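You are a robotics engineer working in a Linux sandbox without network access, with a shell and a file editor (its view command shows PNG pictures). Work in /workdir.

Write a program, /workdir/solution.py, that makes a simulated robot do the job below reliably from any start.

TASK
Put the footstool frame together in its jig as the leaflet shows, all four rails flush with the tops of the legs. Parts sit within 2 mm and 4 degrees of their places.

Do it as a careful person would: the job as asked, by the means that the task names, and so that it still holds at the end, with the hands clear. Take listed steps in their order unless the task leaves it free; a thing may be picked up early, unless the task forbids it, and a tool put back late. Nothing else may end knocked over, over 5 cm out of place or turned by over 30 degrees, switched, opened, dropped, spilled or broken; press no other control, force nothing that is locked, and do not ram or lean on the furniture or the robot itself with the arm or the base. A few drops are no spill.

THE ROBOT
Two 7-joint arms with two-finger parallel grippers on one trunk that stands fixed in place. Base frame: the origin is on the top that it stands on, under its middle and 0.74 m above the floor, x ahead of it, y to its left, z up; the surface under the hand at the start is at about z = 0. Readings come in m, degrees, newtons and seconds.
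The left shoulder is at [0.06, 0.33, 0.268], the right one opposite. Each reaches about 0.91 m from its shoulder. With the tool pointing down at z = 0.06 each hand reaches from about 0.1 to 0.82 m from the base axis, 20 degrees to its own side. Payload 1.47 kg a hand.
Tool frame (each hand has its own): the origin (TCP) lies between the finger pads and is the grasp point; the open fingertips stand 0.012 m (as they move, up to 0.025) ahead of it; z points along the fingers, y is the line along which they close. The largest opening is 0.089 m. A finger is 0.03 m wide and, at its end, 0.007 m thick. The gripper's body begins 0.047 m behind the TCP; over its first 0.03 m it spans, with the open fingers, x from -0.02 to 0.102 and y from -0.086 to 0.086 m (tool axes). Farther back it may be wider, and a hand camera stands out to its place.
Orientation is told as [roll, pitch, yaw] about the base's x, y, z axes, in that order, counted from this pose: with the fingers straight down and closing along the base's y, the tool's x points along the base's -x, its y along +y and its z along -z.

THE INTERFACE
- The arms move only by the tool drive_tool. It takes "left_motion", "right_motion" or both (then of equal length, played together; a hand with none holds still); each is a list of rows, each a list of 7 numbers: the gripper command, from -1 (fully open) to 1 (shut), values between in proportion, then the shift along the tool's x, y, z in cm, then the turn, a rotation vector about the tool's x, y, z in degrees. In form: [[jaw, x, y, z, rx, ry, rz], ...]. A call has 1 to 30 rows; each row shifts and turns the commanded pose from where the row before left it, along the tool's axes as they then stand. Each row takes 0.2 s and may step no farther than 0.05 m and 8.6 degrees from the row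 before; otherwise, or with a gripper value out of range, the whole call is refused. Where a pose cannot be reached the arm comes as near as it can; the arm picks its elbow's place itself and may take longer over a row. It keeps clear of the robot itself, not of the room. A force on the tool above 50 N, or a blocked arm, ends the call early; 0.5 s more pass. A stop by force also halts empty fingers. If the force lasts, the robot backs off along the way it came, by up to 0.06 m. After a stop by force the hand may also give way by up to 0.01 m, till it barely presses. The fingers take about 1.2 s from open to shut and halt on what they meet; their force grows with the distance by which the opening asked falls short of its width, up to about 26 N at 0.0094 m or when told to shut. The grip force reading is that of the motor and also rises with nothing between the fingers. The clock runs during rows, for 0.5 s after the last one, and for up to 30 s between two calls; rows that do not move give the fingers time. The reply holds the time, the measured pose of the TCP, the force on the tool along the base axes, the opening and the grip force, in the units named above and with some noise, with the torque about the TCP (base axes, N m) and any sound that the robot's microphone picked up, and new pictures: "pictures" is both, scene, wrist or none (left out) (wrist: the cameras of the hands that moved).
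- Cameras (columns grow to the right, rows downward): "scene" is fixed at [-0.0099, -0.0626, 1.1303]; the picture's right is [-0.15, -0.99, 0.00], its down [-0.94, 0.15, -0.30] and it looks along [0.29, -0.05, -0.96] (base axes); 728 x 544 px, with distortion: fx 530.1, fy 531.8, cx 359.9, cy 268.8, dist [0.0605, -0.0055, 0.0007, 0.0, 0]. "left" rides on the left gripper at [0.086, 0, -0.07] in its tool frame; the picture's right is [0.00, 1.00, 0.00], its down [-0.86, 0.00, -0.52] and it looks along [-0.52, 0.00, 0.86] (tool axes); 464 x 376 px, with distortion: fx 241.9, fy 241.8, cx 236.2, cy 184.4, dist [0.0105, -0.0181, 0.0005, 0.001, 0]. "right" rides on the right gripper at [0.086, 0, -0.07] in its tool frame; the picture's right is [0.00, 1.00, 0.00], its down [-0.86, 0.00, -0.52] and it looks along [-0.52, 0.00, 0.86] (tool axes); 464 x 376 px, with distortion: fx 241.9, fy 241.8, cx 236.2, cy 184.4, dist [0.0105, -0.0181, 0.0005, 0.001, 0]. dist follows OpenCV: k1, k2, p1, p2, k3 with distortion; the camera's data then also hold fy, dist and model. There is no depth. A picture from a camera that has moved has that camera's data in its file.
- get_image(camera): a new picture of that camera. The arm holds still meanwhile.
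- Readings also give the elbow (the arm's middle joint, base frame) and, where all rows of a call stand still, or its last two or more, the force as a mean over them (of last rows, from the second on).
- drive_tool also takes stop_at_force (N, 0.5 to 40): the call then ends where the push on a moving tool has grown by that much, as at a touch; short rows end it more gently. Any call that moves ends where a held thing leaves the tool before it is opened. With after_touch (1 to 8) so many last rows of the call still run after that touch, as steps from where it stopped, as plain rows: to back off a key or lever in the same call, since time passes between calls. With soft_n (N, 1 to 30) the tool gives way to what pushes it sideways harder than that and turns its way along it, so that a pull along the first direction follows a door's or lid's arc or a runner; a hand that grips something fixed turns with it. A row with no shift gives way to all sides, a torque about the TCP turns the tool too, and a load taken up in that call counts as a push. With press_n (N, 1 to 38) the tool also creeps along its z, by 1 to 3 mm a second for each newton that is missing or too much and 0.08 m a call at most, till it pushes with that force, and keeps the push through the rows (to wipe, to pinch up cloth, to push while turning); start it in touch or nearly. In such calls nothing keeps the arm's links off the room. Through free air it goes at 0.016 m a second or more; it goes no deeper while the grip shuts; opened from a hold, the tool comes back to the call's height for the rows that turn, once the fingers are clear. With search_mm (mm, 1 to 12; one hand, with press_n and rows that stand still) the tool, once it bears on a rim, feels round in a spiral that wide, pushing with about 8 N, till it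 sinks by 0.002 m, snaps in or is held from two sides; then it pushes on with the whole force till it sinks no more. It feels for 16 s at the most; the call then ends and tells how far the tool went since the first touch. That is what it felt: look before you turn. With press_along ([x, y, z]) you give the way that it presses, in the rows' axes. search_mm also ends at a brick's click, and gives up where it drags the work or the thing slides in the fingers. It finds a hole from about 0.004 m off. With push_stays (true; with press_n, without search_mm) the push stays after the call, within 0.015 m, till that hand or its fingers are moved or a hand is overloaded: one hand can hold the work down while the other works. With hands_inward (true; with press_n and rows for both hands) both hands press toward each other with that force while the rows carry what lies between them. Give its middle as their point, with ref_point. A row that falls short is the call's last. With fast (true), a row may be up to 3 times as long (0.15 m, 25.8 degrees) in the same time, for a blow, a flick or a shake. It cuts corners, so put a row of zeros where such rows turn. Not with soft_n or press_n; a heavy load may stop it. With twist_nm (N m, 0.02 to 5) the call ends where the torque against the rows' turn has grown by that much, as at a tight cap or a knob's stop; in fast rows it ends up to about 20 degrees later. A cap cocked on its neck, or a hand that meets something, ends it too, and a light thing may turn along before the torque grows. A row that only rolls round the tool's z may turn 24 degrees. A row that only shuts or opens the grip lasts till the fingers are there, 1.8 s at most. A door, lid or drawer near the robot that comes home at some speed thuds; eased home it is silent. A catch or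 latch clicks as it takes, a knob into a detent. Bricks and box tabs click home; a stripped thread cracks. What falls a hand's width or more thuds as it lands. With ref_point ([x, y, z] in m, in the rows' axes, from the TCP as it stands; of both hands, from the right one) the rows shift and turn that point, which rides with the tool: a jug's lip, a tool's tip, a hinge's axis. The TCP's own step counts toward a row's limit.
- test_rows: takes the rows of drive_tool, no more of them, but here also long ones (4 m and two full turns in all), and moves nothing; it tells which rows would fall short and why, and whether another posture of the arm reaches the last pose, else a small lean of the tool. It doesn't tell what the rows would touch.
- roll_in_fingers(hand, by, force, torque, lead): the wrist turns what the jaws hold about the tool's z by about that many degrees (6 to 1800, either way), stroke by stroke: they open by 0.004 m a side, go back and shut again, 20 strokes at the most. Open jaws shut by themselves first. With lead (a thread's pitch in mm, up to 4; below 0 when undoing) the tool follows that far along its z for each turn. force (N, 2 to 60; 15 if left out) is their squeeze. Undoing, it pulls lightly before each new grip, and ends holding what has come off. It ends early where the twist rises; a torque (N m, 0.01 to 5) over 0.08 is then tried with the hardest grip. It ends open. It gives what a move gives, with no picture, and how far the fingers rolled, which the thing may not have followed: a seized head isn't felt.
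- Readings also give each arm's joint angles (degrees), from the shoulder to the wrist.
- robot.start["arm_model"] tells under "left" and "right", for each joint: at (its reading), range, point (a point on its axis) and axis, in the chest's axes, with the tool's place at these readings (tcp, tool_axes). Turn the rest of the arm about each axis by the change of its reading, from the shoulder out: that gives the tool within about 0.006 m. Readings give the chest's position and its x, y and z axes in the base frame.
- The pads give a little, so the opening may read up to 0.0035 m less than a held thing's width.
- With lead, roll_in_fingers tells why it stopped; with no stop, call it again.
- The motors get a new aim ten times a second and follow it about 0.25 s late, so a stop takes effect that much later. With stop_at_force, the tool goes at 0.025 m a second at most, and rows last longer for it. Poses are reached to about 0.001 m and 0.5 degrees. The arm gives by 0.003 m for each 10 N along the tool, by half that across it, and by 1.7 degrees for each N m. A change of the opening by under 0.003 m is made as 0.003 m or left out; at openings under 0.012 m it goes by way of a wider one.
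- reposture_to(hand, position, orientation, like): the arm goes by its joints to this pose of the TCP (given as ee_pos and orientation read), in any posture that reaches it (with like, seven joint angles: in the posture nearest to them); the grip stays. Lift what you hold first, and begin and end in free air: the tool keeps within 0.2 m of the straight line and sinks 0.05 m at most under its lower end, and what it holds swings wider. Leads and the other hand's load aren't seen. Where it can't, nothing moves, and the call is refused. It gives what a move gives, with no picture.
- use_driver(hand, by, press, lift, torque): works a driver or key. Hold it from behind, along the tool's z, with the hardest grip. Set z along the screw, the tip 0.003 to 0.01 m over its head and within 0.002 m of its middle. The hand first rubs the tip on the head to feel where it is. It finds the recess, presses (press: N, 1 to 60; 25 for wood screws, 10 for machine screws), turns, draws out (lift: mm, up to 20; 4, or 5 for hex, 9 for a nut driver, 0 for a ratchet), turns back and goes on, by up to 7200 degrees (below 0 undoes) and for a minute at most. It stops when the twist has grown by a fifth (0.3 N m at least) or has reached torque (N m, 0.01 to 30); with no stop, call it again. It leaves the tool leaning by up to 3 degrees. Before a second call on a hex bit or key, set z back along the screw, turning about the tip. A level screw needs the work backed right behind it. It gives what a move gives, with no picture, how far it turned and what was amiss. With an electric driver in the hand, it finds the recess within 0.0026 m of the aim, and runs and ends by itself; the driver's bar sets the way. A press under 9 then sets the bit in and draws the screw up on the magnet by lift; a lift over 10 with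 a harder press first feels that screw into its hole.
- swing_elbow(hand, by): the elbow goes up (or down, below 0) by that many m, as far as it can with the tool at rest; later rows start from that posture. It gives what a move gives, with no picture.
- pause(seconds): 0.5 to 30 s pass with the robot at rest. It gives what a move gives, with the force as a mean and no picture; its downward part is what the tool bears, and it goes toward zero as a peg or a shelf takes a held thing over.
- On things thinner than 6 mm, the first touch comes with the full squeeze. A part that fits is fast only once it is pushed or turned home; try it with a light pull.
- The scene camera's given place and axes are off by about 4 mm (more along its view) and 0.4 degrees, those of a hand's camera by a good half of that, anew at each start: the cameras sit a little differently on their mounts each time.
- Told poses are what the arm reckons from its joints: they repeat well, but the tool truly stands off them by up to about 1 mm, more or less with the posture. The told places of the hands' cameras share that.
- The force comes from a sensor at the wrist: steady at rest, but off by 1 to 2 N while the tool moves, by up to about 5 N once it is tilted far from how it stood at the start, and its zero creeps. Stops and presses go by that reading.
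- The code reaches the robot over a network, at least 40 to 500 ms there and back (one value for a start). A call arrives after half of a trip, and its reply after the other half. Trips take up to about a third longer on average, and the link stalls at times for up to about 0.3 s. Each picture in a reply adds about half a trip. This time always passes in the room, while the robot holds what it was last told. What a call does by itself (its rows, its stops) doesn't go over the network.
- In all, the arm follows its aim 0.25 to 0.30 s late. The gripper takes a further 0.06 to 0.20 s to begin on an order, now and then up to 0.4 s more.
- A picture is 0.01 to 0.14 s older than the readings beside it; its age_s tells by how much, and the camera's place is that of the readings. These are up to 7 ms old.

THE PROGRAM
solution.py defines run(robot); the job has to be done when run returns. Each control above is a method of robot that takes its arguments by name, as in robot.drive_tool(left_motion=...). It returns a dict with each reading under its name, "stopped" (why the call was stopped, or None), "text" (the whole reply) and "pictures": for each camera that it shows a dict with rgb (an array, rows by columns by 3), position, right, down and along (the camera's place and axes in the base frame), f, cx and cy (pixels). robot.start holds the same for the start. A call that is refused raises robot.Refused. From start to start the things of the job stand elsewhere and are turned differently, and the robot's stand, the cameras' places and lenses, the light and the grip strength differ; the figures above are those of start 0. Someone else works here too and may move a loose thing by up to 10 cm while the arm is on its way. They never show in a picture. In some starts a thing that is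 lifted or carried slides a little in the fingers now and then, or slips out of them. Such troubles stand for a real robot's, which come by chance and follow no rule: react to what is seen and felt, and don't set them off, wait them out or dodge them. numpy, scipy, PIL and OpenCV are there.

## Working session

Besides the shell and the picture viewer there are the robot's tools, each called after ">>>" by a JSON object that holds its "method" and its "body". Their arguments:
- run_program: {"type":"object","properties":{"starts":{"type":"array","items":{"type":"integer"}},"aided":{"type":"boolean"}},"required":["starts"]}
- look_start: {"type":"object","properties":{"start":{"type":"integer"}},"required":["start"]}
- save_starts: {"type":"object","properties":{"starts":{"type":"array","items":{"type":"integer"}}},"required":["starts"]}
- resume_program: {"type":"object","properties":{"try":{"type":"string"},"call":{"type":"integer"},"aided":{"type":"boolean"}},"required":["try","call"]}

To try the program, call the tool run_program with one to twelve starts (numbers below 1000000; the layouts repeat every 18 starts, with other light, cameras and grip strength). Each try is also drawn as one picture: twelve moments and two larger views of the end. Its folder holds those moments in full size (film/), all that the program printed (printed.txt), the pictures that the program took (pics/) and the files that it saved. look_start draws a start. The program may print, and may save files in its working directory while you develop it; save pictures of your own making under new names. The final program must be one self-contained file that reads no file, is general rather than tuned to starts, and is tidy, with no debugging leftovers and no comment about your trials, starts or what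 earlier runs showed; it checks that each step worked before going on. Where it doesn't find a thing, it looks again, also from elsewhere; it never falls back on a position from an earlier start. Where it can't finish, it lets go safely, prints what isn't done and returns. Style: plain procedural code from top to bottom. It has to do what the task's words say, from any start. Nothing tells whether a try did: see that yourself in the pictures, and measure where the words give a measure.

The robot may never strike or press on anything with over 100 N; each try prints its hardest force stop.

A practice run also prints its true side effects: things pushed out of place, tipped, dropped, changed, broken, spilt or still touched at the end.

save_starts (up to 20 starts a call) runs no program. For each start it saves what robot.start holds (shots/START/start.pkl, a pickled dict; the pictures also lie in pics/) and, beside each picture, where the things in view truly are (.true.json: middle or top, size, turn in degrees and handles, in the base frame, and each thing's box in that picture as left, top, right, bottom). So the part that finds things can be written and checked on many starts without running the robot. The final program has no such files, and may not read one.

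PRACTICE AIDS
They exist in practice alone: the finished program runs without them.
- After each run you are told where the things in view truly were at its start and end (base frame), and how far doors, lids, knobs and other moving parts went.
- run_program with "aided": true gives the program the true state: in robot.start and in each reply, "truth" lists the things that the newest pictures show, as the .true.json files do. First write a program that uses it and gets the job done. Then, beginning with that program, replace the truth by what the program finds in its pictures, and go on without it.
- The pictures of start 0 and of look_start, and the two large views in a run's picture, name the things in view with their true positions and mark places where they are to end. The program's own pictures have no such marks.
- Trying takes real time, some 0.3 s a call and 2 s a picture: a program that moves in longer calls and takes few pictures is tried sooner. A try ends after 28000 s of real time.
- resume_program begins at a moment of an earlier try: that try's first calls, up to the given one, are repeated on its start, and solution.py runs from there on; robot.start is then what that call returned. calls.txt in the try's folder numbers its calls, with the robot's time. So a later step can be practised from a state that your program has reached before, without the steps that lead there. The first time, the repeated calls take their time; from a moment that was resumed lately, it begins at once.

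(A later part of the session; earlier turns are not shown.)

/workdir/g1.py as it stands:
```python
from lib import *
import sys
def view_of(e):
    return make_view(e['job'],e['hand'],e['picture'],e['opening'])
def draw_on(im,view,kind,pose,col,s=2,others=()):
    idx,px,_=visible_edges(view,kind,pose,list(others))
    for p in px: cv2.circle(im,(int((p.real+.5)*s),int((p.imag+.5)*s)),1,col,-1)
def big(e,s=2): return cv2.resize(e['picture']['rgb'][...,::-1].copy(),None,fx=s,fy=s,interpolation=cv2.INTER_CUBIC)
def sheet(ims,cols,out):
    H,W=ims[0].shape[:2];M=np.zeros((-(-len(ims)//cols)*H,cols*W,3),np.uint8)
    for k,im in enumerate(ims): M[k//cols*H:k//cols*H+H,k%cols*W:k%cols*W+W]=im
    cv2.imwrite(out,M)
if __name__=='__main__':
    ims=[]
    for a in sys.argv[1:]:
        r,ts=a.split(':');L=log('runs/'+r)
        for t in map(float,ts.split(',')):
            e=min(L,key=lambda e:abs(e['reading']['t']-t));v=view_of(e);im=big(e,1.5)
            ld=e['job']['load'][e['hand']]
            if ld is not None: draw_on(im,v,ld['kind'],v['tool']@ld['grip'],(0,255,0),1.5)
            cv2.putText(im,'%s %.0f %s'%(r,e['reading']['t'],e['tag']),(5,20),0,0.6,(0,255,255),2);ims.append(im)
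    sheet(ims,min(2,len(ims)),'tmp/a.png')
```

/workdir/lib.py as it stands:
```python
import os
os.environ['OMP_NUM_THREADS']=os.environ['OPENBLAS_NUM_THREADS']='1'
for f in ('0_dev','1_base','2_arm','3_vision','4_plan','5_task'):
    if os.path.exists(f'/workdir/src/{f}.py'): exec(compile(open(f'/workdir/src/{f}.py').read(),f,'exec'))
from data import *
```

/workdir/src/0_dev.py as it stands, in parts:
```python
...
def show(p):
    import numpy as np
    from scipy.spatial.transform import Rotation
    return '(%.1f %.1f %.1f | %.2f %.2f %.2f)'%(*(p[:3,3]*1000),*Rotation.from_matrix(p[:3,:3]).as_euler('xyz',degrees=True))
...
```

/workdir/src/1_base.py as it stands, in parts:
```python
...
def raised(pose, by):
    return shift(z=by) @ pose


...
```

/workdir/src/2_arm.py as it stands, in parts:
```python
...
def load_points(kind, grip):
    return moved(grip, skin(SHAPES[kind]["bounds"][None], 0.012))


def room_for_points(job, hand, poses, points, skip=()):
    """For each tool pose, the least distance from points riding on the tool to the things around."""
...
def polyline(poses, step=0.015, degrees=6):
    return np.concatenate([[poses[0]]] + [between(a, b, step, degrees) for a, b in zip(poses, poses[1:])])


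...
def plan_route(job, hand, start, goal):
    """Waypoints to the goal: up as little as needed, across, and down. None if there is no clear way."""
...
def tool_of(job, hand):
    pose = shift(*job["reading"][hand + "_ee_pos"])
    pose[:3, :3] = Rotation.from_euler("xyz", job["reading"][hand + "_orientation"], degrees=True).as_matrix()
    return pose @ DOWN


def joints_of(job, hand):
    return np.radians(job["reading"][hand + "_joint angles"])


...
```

View /workdir/tmp/a.png

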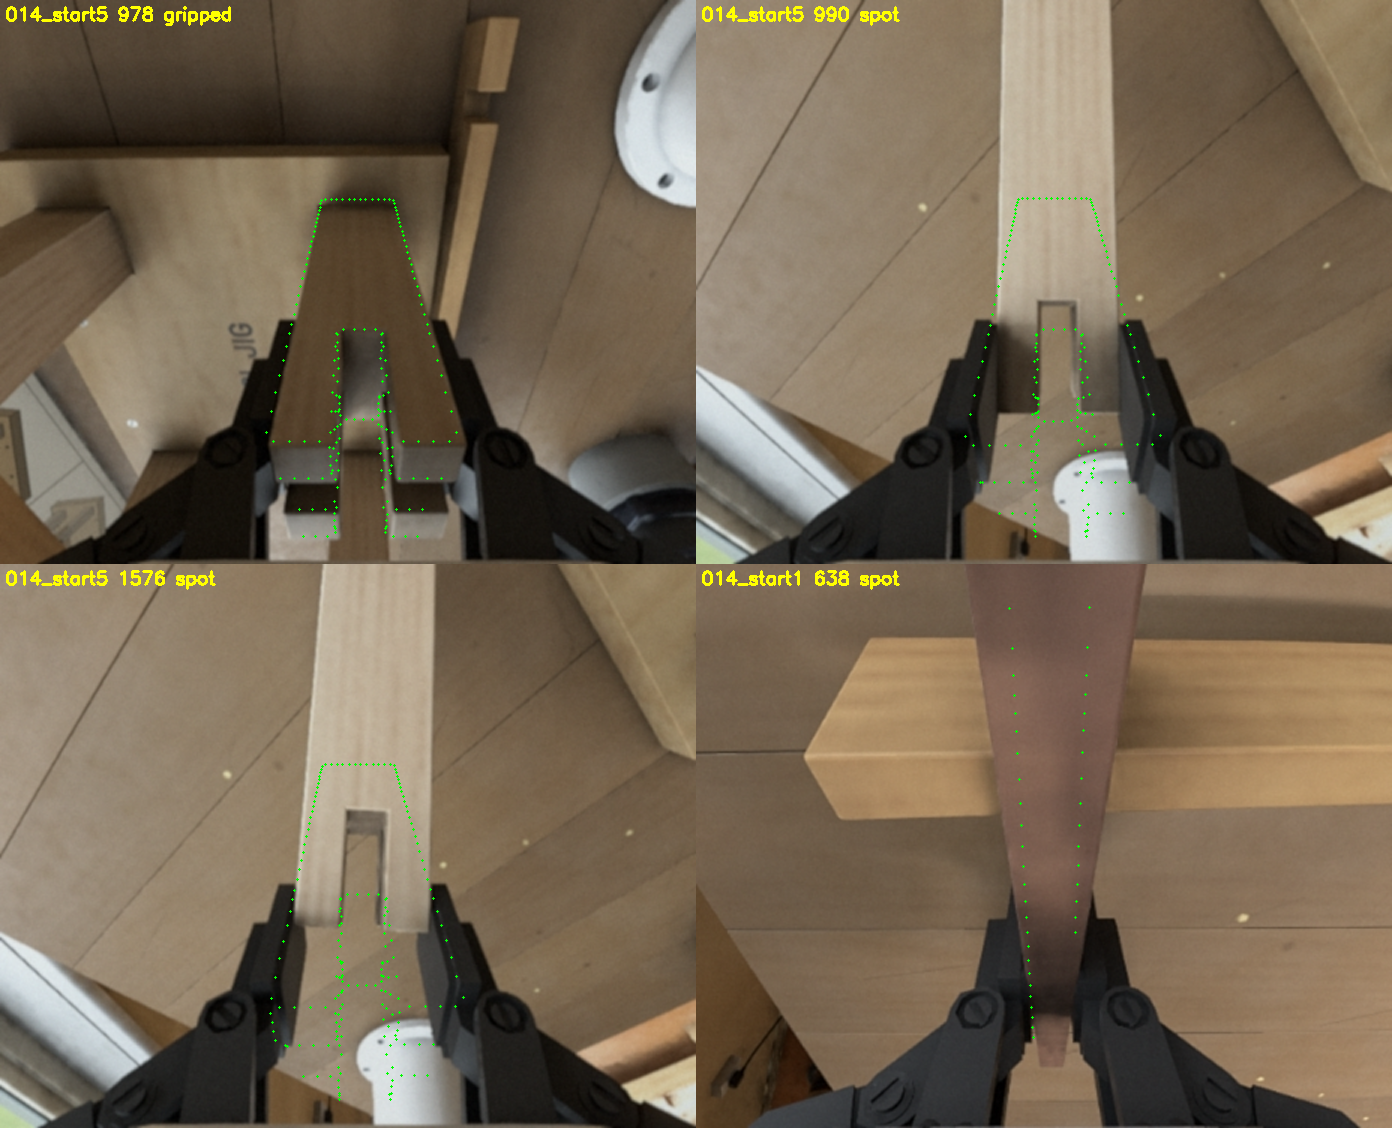

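```bash
cd /workdir && grep -n -E "^ *[0-9]+" runs/014_start5/calls.txt | awk '{print}' | sed -n 1,5p; awk '{print}' runs/014_start5/calls.txt | grep -E " (97[5-9]|98[0-9]|990)\.[0-9]" | cut -c1-300; cat p1.py
```

```text
1:1 1.2 s drive_tool
2:2 3.1 s drive_tool
3:3 7.0 s reposture_to
4:4 11.2 s reposture_to
5:5 12.3 s drive_tool
511 976.6 s drive_tool
512 978.1 s pause
513 978.5 s get_image
514 980.8 s drive_tool
515 982.0 s test_rows
516 988.4 s drive_tool
517 989.8 s pause
518 990.1 s get_image
exec(open('lib.py').read())
import sys,time
def load_job(k):
    job=pickle.load(open(f'tmp/job{k}.pkl','rb'));st=pickle.load(open(f'shots/{k}/start.pkl','rb'))
    job.update(arms={h:arm_model(st,h) for h in HANDS},reading=st,load={h:None for h in HANDS})
    job['parked']={h+'_joint angles':np.degrees(postures(job['arms'][h],[pose_by_base(job,h,*PARK)])[0][0]) for h in HANDS}
    return with_hands_parked(job)
def carry(job,h,p,g,goal,start=None):
    st=p['state'];p['state']='held';p['grip']=inv(g);job['load'][h]=p
    j=with_hand_at(job,h,joints_of(job,h),gripped_width(p['kind'],g))
    start=raised(p['pose']@g,0.02) if start is None else start
    t0=time.time();r=plan_route(j,h,start,goal@g);dt=time.time()-t0
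    p['state']=st;job['load'][h]=None
    if r is None: return '[NOROUTE %.0fs]'%dt
    P=polyline([start]+r,0.005,2);b=moved(P@inv(g),skin(SHAPES[p['kind']]['bounds'][None],1))[...,2].min(1)
    return '[len%.0f hi%.0f max%.0f n%d %.0fs]'%(len(P)*.5,(b>0.08).sum()*.5,b.max()*100,len(r),dt)
def plan_all(job,k):
    s=f'{k}:';t0=time.time()
    for it in range(20):
        kind=next((kind for kind in COUNT if open_seats(job,kind)),None)
        if kind is None: break
        t1=time.time();m=next(possible_moves(job,kind),None);t1=time.time()-t1
        if m is None: s+=f" NONE({kind})";break
        p=m['part'];g=m['grasp'];t=p['pose']@g;h=m['hand']
        s+=f"\n   {t1:.0f}s {p['kind']}({p['pose'][0,3]:.2f},{p['pose'][1,3]:.2f}) {h[0]}{m['cost']:.0f}/{(m['opening']*1000):.0f}"+(f"p{np.degrees(np.arccos(-t[2,2])):.0f}" if t[2,2]>-0.99 else '')
        j=with_hand_at(job,h,joints_of(job,h),m['opening'])
        if plan_route(j,h,pose_by_base(job,h,*PARK),t@shift(z=-BACK_OFF)) is None: s+=' NOAPPROACH'
        if 'spot' in m:
            s+=f"->spot{show(m['spot'])}"+carry(job,h,p,g,raised(m['spot'],0.03));p['pose']=m['spot'];p['state']='loose';continue
        start=None
        if 'meeting' in m:
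            P,g2=m['meeting'];s+='PASS'+show(P)+show(g)+show(g2)+carry(job,h,p,g,P);h=other_hand(h);g=g2;start=P@g
        seat=best_seat(job,h,p,g)[0]
        s+=f" ->({seat[0,3]:.2f},{seat[1,3]:.2f})"+carry(job,h,p,g,raised(seat,{'leg':0.034}.get(kind,0.056)),start)
        p['pose']=seat;p['state']='seated'
    print(s,'%.0fs'%(time.time()-t0),flush=True)
if __name__=='__main__':
  for k in map(int,sys.argv[1:]): plan_all(load_job(k),k)
```

```bash
cd /workdir && cat > g2.py <<'EOF'
from g1 import *
L=log('runs/014_start5')
for t0,t1 in((719,730),(978,990),(1565,1576)):
    e=min(L,key=lambda e:abs(e['reading']['t']-t0));e2=min(L,key=lambda e:abs(e['reading']['t']-t1))
    job=dict(e2['job'],reading=e['reading']);h='left';ld=job['load'][h]
    start=raised(tool_of(job,h),0.027);goal=e2['job']['aim'][h]
    r=plan_route(job,h,start,goal)
    print(np.degrees(joints_of(job,h)),e2['reading']['left_joint angles'])
    for p in [start]+r: print(show(p))
    P=polyline([start]+r,0.005,2)
    room=room_for_points(job,h,P,load_points('leg',ld['grip']),[ld])
    print((room*1000).round().astype(int))
EOF
python g2.py
```

```text
[ 50.6  36.   27.8  86.4 -18.5  62.3  -7.4] [22.9, -23.0, 10.3, 152.4, 5.7, 50.7, -16.4]
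(253.5 -253.3 162.6 | -179.70 0.20 -90.10)
(253.5 -253.3 168.8 | -179.70 0.20 -90.10)
(309.1 -148.0 168.8 | -179.70 0.20 -90.10)
(326.0 -112.7 168.8 | -179.87 0.18 -78.89)
(333.1 -88.4 168.8 | 179.95 0.16 -67.67)
(333.6 -83.9 182.2 | 179.92 0.15 -65.43)
(332.1 -46.4 182.3 | 179.68 0.12 -49.73)
(330.8 -31.1 182.3 | 179.61 0.12 -45.24)
(328.4 9.7 182.1 | 179.61 0.12 -45.24)
(328.0 22.5 168.5 | 179.61 0.12 -45.24)
(327.6 52.0 168.5 | 179.61 0.12 -45.24)
(327.6 68.7 152.5 | 179.61 0.12 -45.24)
(330.1 151.3 152.5 | 179.61 0.12 -45.24)
(330.1 151.3 152.5 | 179.61 0.12 -45.24)
[14 17 20 20 20 20 20 20 20 20 20 20 20 20 20 20 20 20 20 20 20 20 20 20 20 20 20 20 20 20 20 20 20 20 20 20 20 20 20 20 20 25 29 32 30 29 29 27 26 26 26 26 26 27 26 26
 26 26 26 27 29 32 34 34 34 30 27 23 20 20 20 21 24 27 30 31 32 34 37 34 34 34 34 34 34 34 34 34 34 34 34 34 34 34 34 34 34 34]
[ 55.4  34.8  21.3  86.3 -13.9  61.7 -10.5] [25.3, -23.1, 8.1, 152.2, 4.3, 51.0, -15.0]
(254.3 -253.4 163.2 | -179.80 0.30 -90.30)
(254.3 -253.4 169.9 | -179.80 0.30 -90.30)
(298.6 -176.7 169.9 | -179.86 0.29 -84.62)
(319.3 -117.1 169.9 | -179.90 0.28 -80.08)
(325.7 -88.3 196.7 | -179.93 0.27 -77.81)
(329.8 -60.4 196.7 | -179.95 0.27 -75.53)
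(331.1 -46.8 182.4 | -179.96 0.26 -74.40)
(332.5 -20.5 182.3 | -179.98 0.26 -72.13)
(332.6 -7.8 169.7 | -180.00 0.26 -70.99)
(329.3 50.1 169.7 | 179.95 0.24 -65.31)
(328.1 60.5 153.9 | 179.94 0.24 -64.17)
(321.0 112.5 153.9 | 179.87 0.22 -57.36)
(319.4 140.2 153.9 | 179.81 0.21 -51.68)
(327.0 151.2 153.9 | 179.75 0.20 -46.00)
(330.1 151.2 153.9 | 179.74 0.19 -44.86)
(330.1 151.2 153.9 | 179.74 0.19 -44.86)
[13 17 20 20 20 20 20 20 20 20 20 20 20 20 20 20 20 20 20 20 20 20 20 20 20 20 20 20 20 20 20 20 20 20 23 27 30 31 30 28 27 26 26 26 27 27 28 29 29 29 29 30 30 30 30 29
 29 29 29 26 23 20 20 20 20 20 20 20 20 20 22 24 27 30 30 31 32 33 34 34 34 34 34 34 34 34 34 34 34 34 34 34 34 34 34 34 34 34 34 34]
[ 50.2  36.   28.   86.3 -18.   62.1  -7.9] [18.7, -23.8, 14.5, 152.4, 7.9, 50.7, -17.8]
(255.5 -253.9 163.9 | 179.90 -0.20 -90.00)
(255.5 -253.9 170.5 | 179.90 -0.20 -90.00)
(299.7 -177.2 170.5 | 179.87 -0.22 -84.35)
(323.8 -103.1 170.5 | 179.83 -0.24 -78.71)
(326.7 -88.8 182.9 | 179.83 -0.24 -77.58)
(333.5 -8.3 182.7 | 179.78 -0.27 -70.81)
(333.3 4.0 170.3 | 179.78 -0.27 -69.68)
(330.1 49.6 170.3 | 179.75 -0.29 -65.16)
(328.9 60.0 154.4 | 179.74 -0.29 -64.03)
(321.7 112.0 154.4 | 179.70 -0.31 -57.26)
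(320.0 139.7 154.4 | 179.67 -0.33 -51.61)
(327.6 150.7 154.4 | 179.64 -0.35 -45.97)
(330.7 150.7 154.4 | 179.63 -0.36 -44.84)
(330.7 150.7 154.4 | 179.63 -0.36 -44.84)
[13 17 20 20 20 20 20 20 20 20 20 20 20 20 20 20 20 20 20 20 20 20 20 20 20 20 20 20 20 20 20 20 20 20 20 20 20 23 26 28 27 26 26 26 27 27 27 28 28 28 29 29 30 30 30 29
 29 29 29 26 23 20 20 20 20 20 20 21 22 24 27 31 30 31 32 33 34 34 34 34 34 34 34 34 34 34 34 34 34 34 34 34 34 34 34 34 34 34]
```

```bash
cd /workdir && for r in runs/013* runs/014*; do echo $r; grep -E "MOVE| grip \(|left the" $r/printed.txt | awk '/MOVE/{m=$3" "$4; first=1; next} /left the/{print "   ",$1,m,"LEFT";next} first{print "   ",$1,m,$3,$4,$5,$7,$8,$9,$10,"|",$12,$13,$14,$17,$19; first=0}'; done
```

```text
runs/013_start0
runs/014_start0
    [140|216] right leg (-0.1 -0.0 0.2 0.04 0.13 -0.02) 0.83 | (-0.1 -0.0 0.2 0.13 0.83
    [195|288] left leg (-0.1 0.1 0.1 -0.03 0.13 0.03) 0.91 | (-0.1 0.1 0.1 0.13 0.91
    [241|351] left leg (0.1 0.0 -0.0 -0.00 0.12 -0.03) 0.92 | (0.1 0.0 -0.0 0.12 0.92
    [285|417] left leg (0.1 0.0 -0.1 0.04 -0.05 -0.03) 0.86 | (0.1 0.0 -0.1 -0.05 0.86
    [337|489] right long (-0.2 0.1 0.9 -0.00 0.11 -0.03) 0.92 | (-0.2 0.1 1.7 0.71 0.91
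    [401|582] right long (-0.1 0.1 0.1 -0.00 -0.17 -0.03) 0.97 | (-0.1 0.1 0.1 -0.17 0.97
    [452|653] right short (-0.0 -0.0 0.1 0.00 -0.54 -0.02) 0.85 | (7.5 0.0 1.8 1.20 0.86
    [504|732] right short (0.1 0.0 0.1 0.01 0.06 0.01) 0.84 | (0.1 -0.0 -0.1 -0.00 0.86
runs/014_start1
    [150|236] left leg (-0.1 0.1 0.0 0.02 -0.06 0.01) 0.86 | (-0.1 0.1 0.0 -0.06 0.86
    [200|304] left leg (-0.2 -0.0 0.1 -0.01 0.04 0.01) 0.87 | (-0.2 -0.0 0.1 0.04 0.87
    [245|361] left leg (0.1 0.0 -0.1 -0.04 0.03 0.04) 0.91 | (0.1 0.0 -0.1 0.03 0.91
    [286|422] left leg (-0.2 0.0 0.1 -0.03 0.13 0.02) 0.81 | (-0.2 0.0 0.1 0.13 0.81
    [344|497] right long (0.5 -0.0 -0.2 0.00 0.74 -0.03) 0.85 | (0.4 -0.0 0.3 1.06 0.86
    [411|596] right long (0.3 0.0 -0.2 0.00 0.25 -0.00) 0.83 | (0.3 0.0 -0.2 0.25 0.83
    [466|673] right short (-0.0 -0.0 -0.3 -0.00 -0.27 -0.03) 0.77 | (-0.1 -0.0 0.1 -0.15 0.85
    [638|884] left short (-0.0 -0.1 -1.1 -0.00 -0.16 0.01) 0.16 | (12.0 0.1 -16.1 8.16 0.32
    [683|944] right long (0.6 -0.0 -0.9 0.00 0.50 -0.03) 0.84 | (0.5 -0.0 -0.2 1.03 0.85
    [751|1038] left short (0.1 0.0 -2.0 0.00 -0.51 0.00) 0.69 | (11.8 0.0 1.5 4.39 0.78
    [819|1141] right short (-0.1 0.0 0.3 0.01 -0.21 0.06) 0.81 | (-0.3 0.1 -0.0 -0.65 0.8
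    [985|1363] right short (-0.0 0.1 0.4 0.00 -0.80 0.03) 0.72 | (7.5 -0.1 3.7 -1.43 0.64
    [1051|1461] left short (-0.3 0.2 3.4 -0.00 -1.41 0.08) 0.31 | (-0.2 -0.0 16.3 2.17 0.49
    [1248|1729] right leg (0.1 -0.1 -0.2 0.00 -0.15 0.00) 0.89 | (0.1 -0.1 -0.2 -0.15 0.89
    [1298|1784] left long (0.3 0.0 -0.3 -0.00 0.25 0.00) 0.95 | (-1.4 0.0 -0.1 0.45 0.97
    [1354|1860] right leg (-1.4 0.1 4.3 -0.00 -0.17 0.03) 0.85 | (-2.4 -0.1 4.8 1.85 0.84
    [1394|1910] right leg (0.1 0.2 -0.1 -0.00 0.20 0.05) 0.74 | (0.1 0.2 -0.1 0.20 0.74
    [1442|1968] left long LEFT
runs/014_start17
    [141|227] right leg (-0.1 0.0 0.0 -0.03 0.00 -0.00) 0.77 | (-0.1 0.0 0.0 0.00 0.77
    [193|294] left leg (-0.1 0.0 0.2 0.01 0.22 0.02) 0.95 | (-0.1 0.0 0.2 0.22 0.95
    [233|344] left leg LEFT
    [486|675] left leg (-0.1 -0.0 0.0 -0.00 -0.03 -0.03) 0.73 | (-0.1 -0.0 0.0 -0.03 0.73
    [524|725] left leg (0.3 0.0 -0.2 -0.04 0.00 0.01) 0.88 | (0.3 0.0 -0.2 0.00 0.88
    [565|779] left leg (-0.1 0.1 0.0 -0.01 0.10 0.02) 0.85 | (-0.1 0.1 0.0 0.10 0.85
    [616|848] right long (0.2 -0.0 -0.5 -0.00 -0.24 -0.01) 0.88 | (0.2 -0.0 -0.5 -0.24 0.88
    [697|988] right long (0.1 0.0 -0.2 -0.00 -0.40 0.03) 0.85 | (-1.4 -0.1 5.8 3.68 0.69
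    [876|1309] right long (-0.0 0.0 0.1 0.00 -0.19 0.02) 0.77 | (-1.3 -0.1 5.2 3.27 0.75
    [1059|1653] right long LEFT
    [1060|1656] right long (0.2 0.1 -0.4 -0.00 -0.86 0.01) 0.38 | (-0.4 0.3 16.3 -3.31 0.35
    [1205|1856] right long (0.1 0.0 -0.2 -0.00 -0.21 0.00) 0.85 | (-1.4 -0.1 5.7 3.77 0.78
runs/014_start2
    [147|199] right leg (1.6 -0.1 -2.1 0.01 -0.94 -0.01) 0.33 | (-17.1 -0.3 20.0 -0.34 0.91
    [198|266] left leg (0.0 0.0 0.2 -0.09 -0.04 0.02) 0.91 | (0.0 0.0 0.2 -0.04 0.91
    [240|320] left leg (-0.3 0.1 0.7 0.04 0.68 -0.02) 0.66 | (-0.2 0.1 3.7 0.22 0.9
    [287|388] left leg (-0.0 -0.0 0.1 -0.04 -0.12 0.01) 0.92 | (-0.0 -0.0 0.1 -0.12 0.92
    [341|454] right long (0.3 0.0 -0.7 0.00 0.13 -0.02) 0.91 | (0.3 0.0 -0.7 0.13 0.91
    [392|523] right long (0.3 -0.0 -1.0 0.00 1.01 -0.02) 0.71 | (-0.2 -0.0 1.6 3.30 0.88
    [442|591] right short LEFT
    [559|736] right short (-1.0 -0.0 -0.9 0.01 1.91 -0.01) 0.9 | (9.0 -0.0 -1.8 1.71 0.85
    [717|929] right short (0.3 -0.0 -0.5 -0.00 0.02 0.00) 0.85 | (0.3 -0.0 -0.5 0.02 0.85
    [719|931] right short LEFT
    [833|1066] right short (0.0 0.1 -0.8 0.01 -0.10 0.05) 0.93 | (9.0 0.1 -0.6 0.98 0.86
runs/014_start3
    [135|205] right leg (-0.1 -0.1 0.4 0.03 0.08 -0.03) 0.87 | (-0.1 -0.1 0.4 0.08 0.87
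    [186|271] left leg (-0.1 0.1 0.1 0.05 0.05 0.02) 0.85 | (-0.1 0.1 0.1 0.05 0.85
    [239|340] right leg (0.0 -0.0 0.1 0.03 0.10 -0.02) 0.69 | (0.0 -0.0 0.1 0.10 0.69
    [302|434] left leg (-0.4 0.1 0.1 -0.04 0.21 0.07) 0.86 | (-0.4 0.1 0.1 0.21 0.86
    [352|496] right long (0.1 0.1 0.3 0.00 0.38 -0.09) 0.92 | (0.1 0.1 0.3 0.38 0.92
    [412|590] right long (-1.6 0.1 1.1 -0.00 2.99 0.04) 0.81 | (-1.7 0.0 0.4 4.27 0.76
    [454|652] right long (0.2 0.1 -0.0 0.00 0.33 -0.06) 0.85 | (0.4 -0.0 1.1 1.32 0.87
    [507|729] right short (-0.0 -0.1 -0.2 0.01 -0.29 0.07) 0.93 | (-0.0 -0.1 -0.0 -0.23 0.93
    [563|813] right short (-0.1 -0.0 0.5 0.00 0.24 0.01) 0.79 | (0.1 0.0 1.1 -0.02 0.74
runs/014_start5
    [293|375] right leg (1.1 -0.1 -0.2 0.01 0.68 -0.01) 0.42 | (0.1 0.2 17.1 -0.01 0.62
    [385|493] left leg (0.1 0.1 0.7 -0.03 0.17 0.02) 0.56 | (0.3 0.1 3.9 -0.36 0.76
    [454|570] right leg (0.0 0.0 -0.0 0.00 0.10 0.01) 0.79 | (-0.1 0.0 0.1 0.15 0.84
    [512|644] left leg (-0.1 -0.0 -0.1 0.07 0.26 0.02) 0.78 | (-0.1 -0.0 -0.1 0.26 0.78
    [572|714] right long (-0.5 0.3 1.0 -0.01 1.83 -0.05) 0.7 | (-0.8 0.3 0.7 2.31 0.72
    [730|922] left leg (-0.1 -0.1 0.2 0.04 0.50 -0.01) 0.77 | (-0.1 -0.1 0.2 0.50 0.77
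    [774|974] left leg (-0.2 0.2 0.2 -0.01 0.08 0.04) 0.89 | (-0.5 0.1 0.4 0.24 0.87
    [855|1091] left leg (-0.1 -0.1 -0.0 0.09 0.15 -0.03) 0.8 | (-0.2 -0.1 0.0 0.20 0.82
    [899|1148] left leg (-0.2 0.2 0.3 -0.01 0.13 0.04) 0.88 | (-0.9 0.1 0.5 0.45 0.83
    [990|1279] left leg (1.2 -0.1 -0.6 -0.00 0.82 -0.00) 0.19 | (-1.1 -0.1 15.7 -6.91 0.24
    [1284|1629] right long (-0.1 -0.1 2.5 -0.00 -1.14 -0.00) 0.83 | (11.8 -0.3 12.3 5.76 0.43
    [1341|1692] right leg (-0.2 0.1 0.0 0.02 -0.04 0.01) 0.69 | (-0.2 0.1 0.0 -0.04 0.69
    [1400|1757] left leg (-0.2 0.1 0.0 0.03 0.03 0.01) 0.82 | (-0.5 0.1 0.2 0.18 0.78
    [1478|1859] right long (0.7 0.1 0.5 0.00 0.87 0.01) 0.85 | (-1.1 0.2 6.6 0.29 0.55
    [1576|1993] left leg (0.7 -0.3 0.2 -0.01 1.08 -0.02) 0.11 | (11.6 -0.1 15.8 -5.62 0.15
```

```bash
cd /workdir && cat > g3.py <<'EOF'
from g1 import *
ims=[]
for a in sys.argv[1:]:
    r,ts=a.split(':');L=log('runs/'+r)
    for t in map(float,ts.split(',')):
        e=min(L,key=lambda e:abs(e['reading']['t']-t));v=view_of(e);im=big(e,2);job=e['job']
        bs=[('jig',job['jig'])]+[(p['kind'],p['pose']) for p in job['parts'] if p['state']=='seated']
        ld=job['load'][e['hand']]
        if ld is not None: bs.append((ld['kind'],v['tool']@ld['grip']))
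        if os.environ.get('D'):
          for k,p in bs: draw_on(im,v,k,p,{'jig':(255,0,0),'leg':(0,0,255)}.get(k,(0,255,0)),2,[b for b in bs if b[1] is not p])
        cv2.putText(im,'%s %.0f %s'%(r,e['reading']['t'],e['tag']),(5,20),0,0.6,(0,255,255),2);ims.append(im)
sheet(ims,min(2,len(ims)),'tmp/a.png')
EOF
D=1 python g3.py 014_start1:344,354,366,378
```

```text
(no output)
```

View /workdir/tmp/a.png

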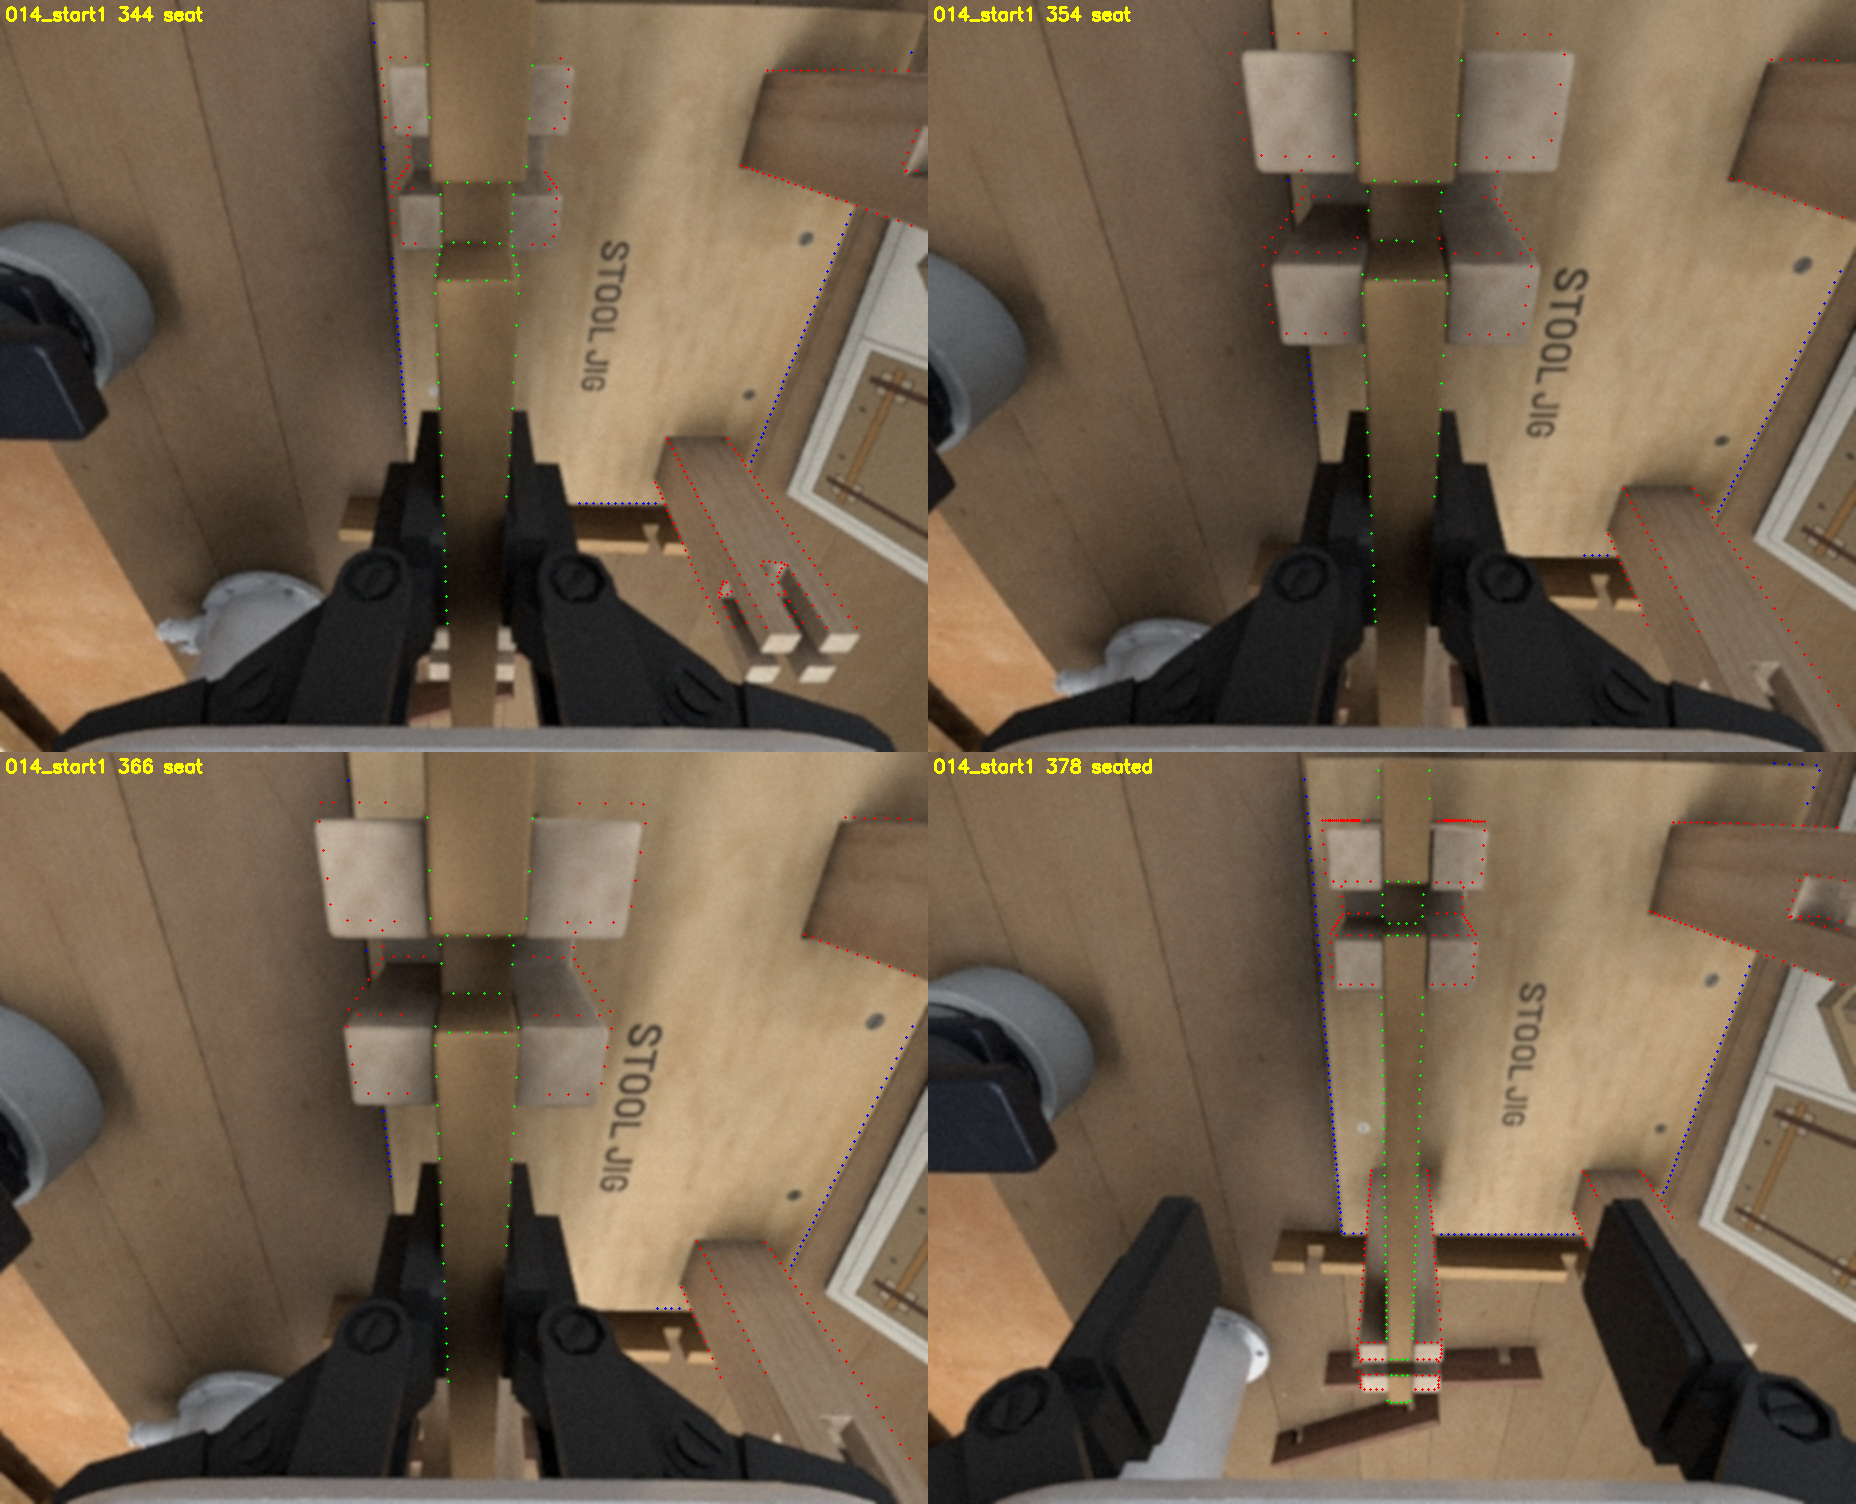

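```bash
cd /workdir && python g1.py 014_start1:751,819 014_start0:452 014_start2:559
```

```text
(no output)
```

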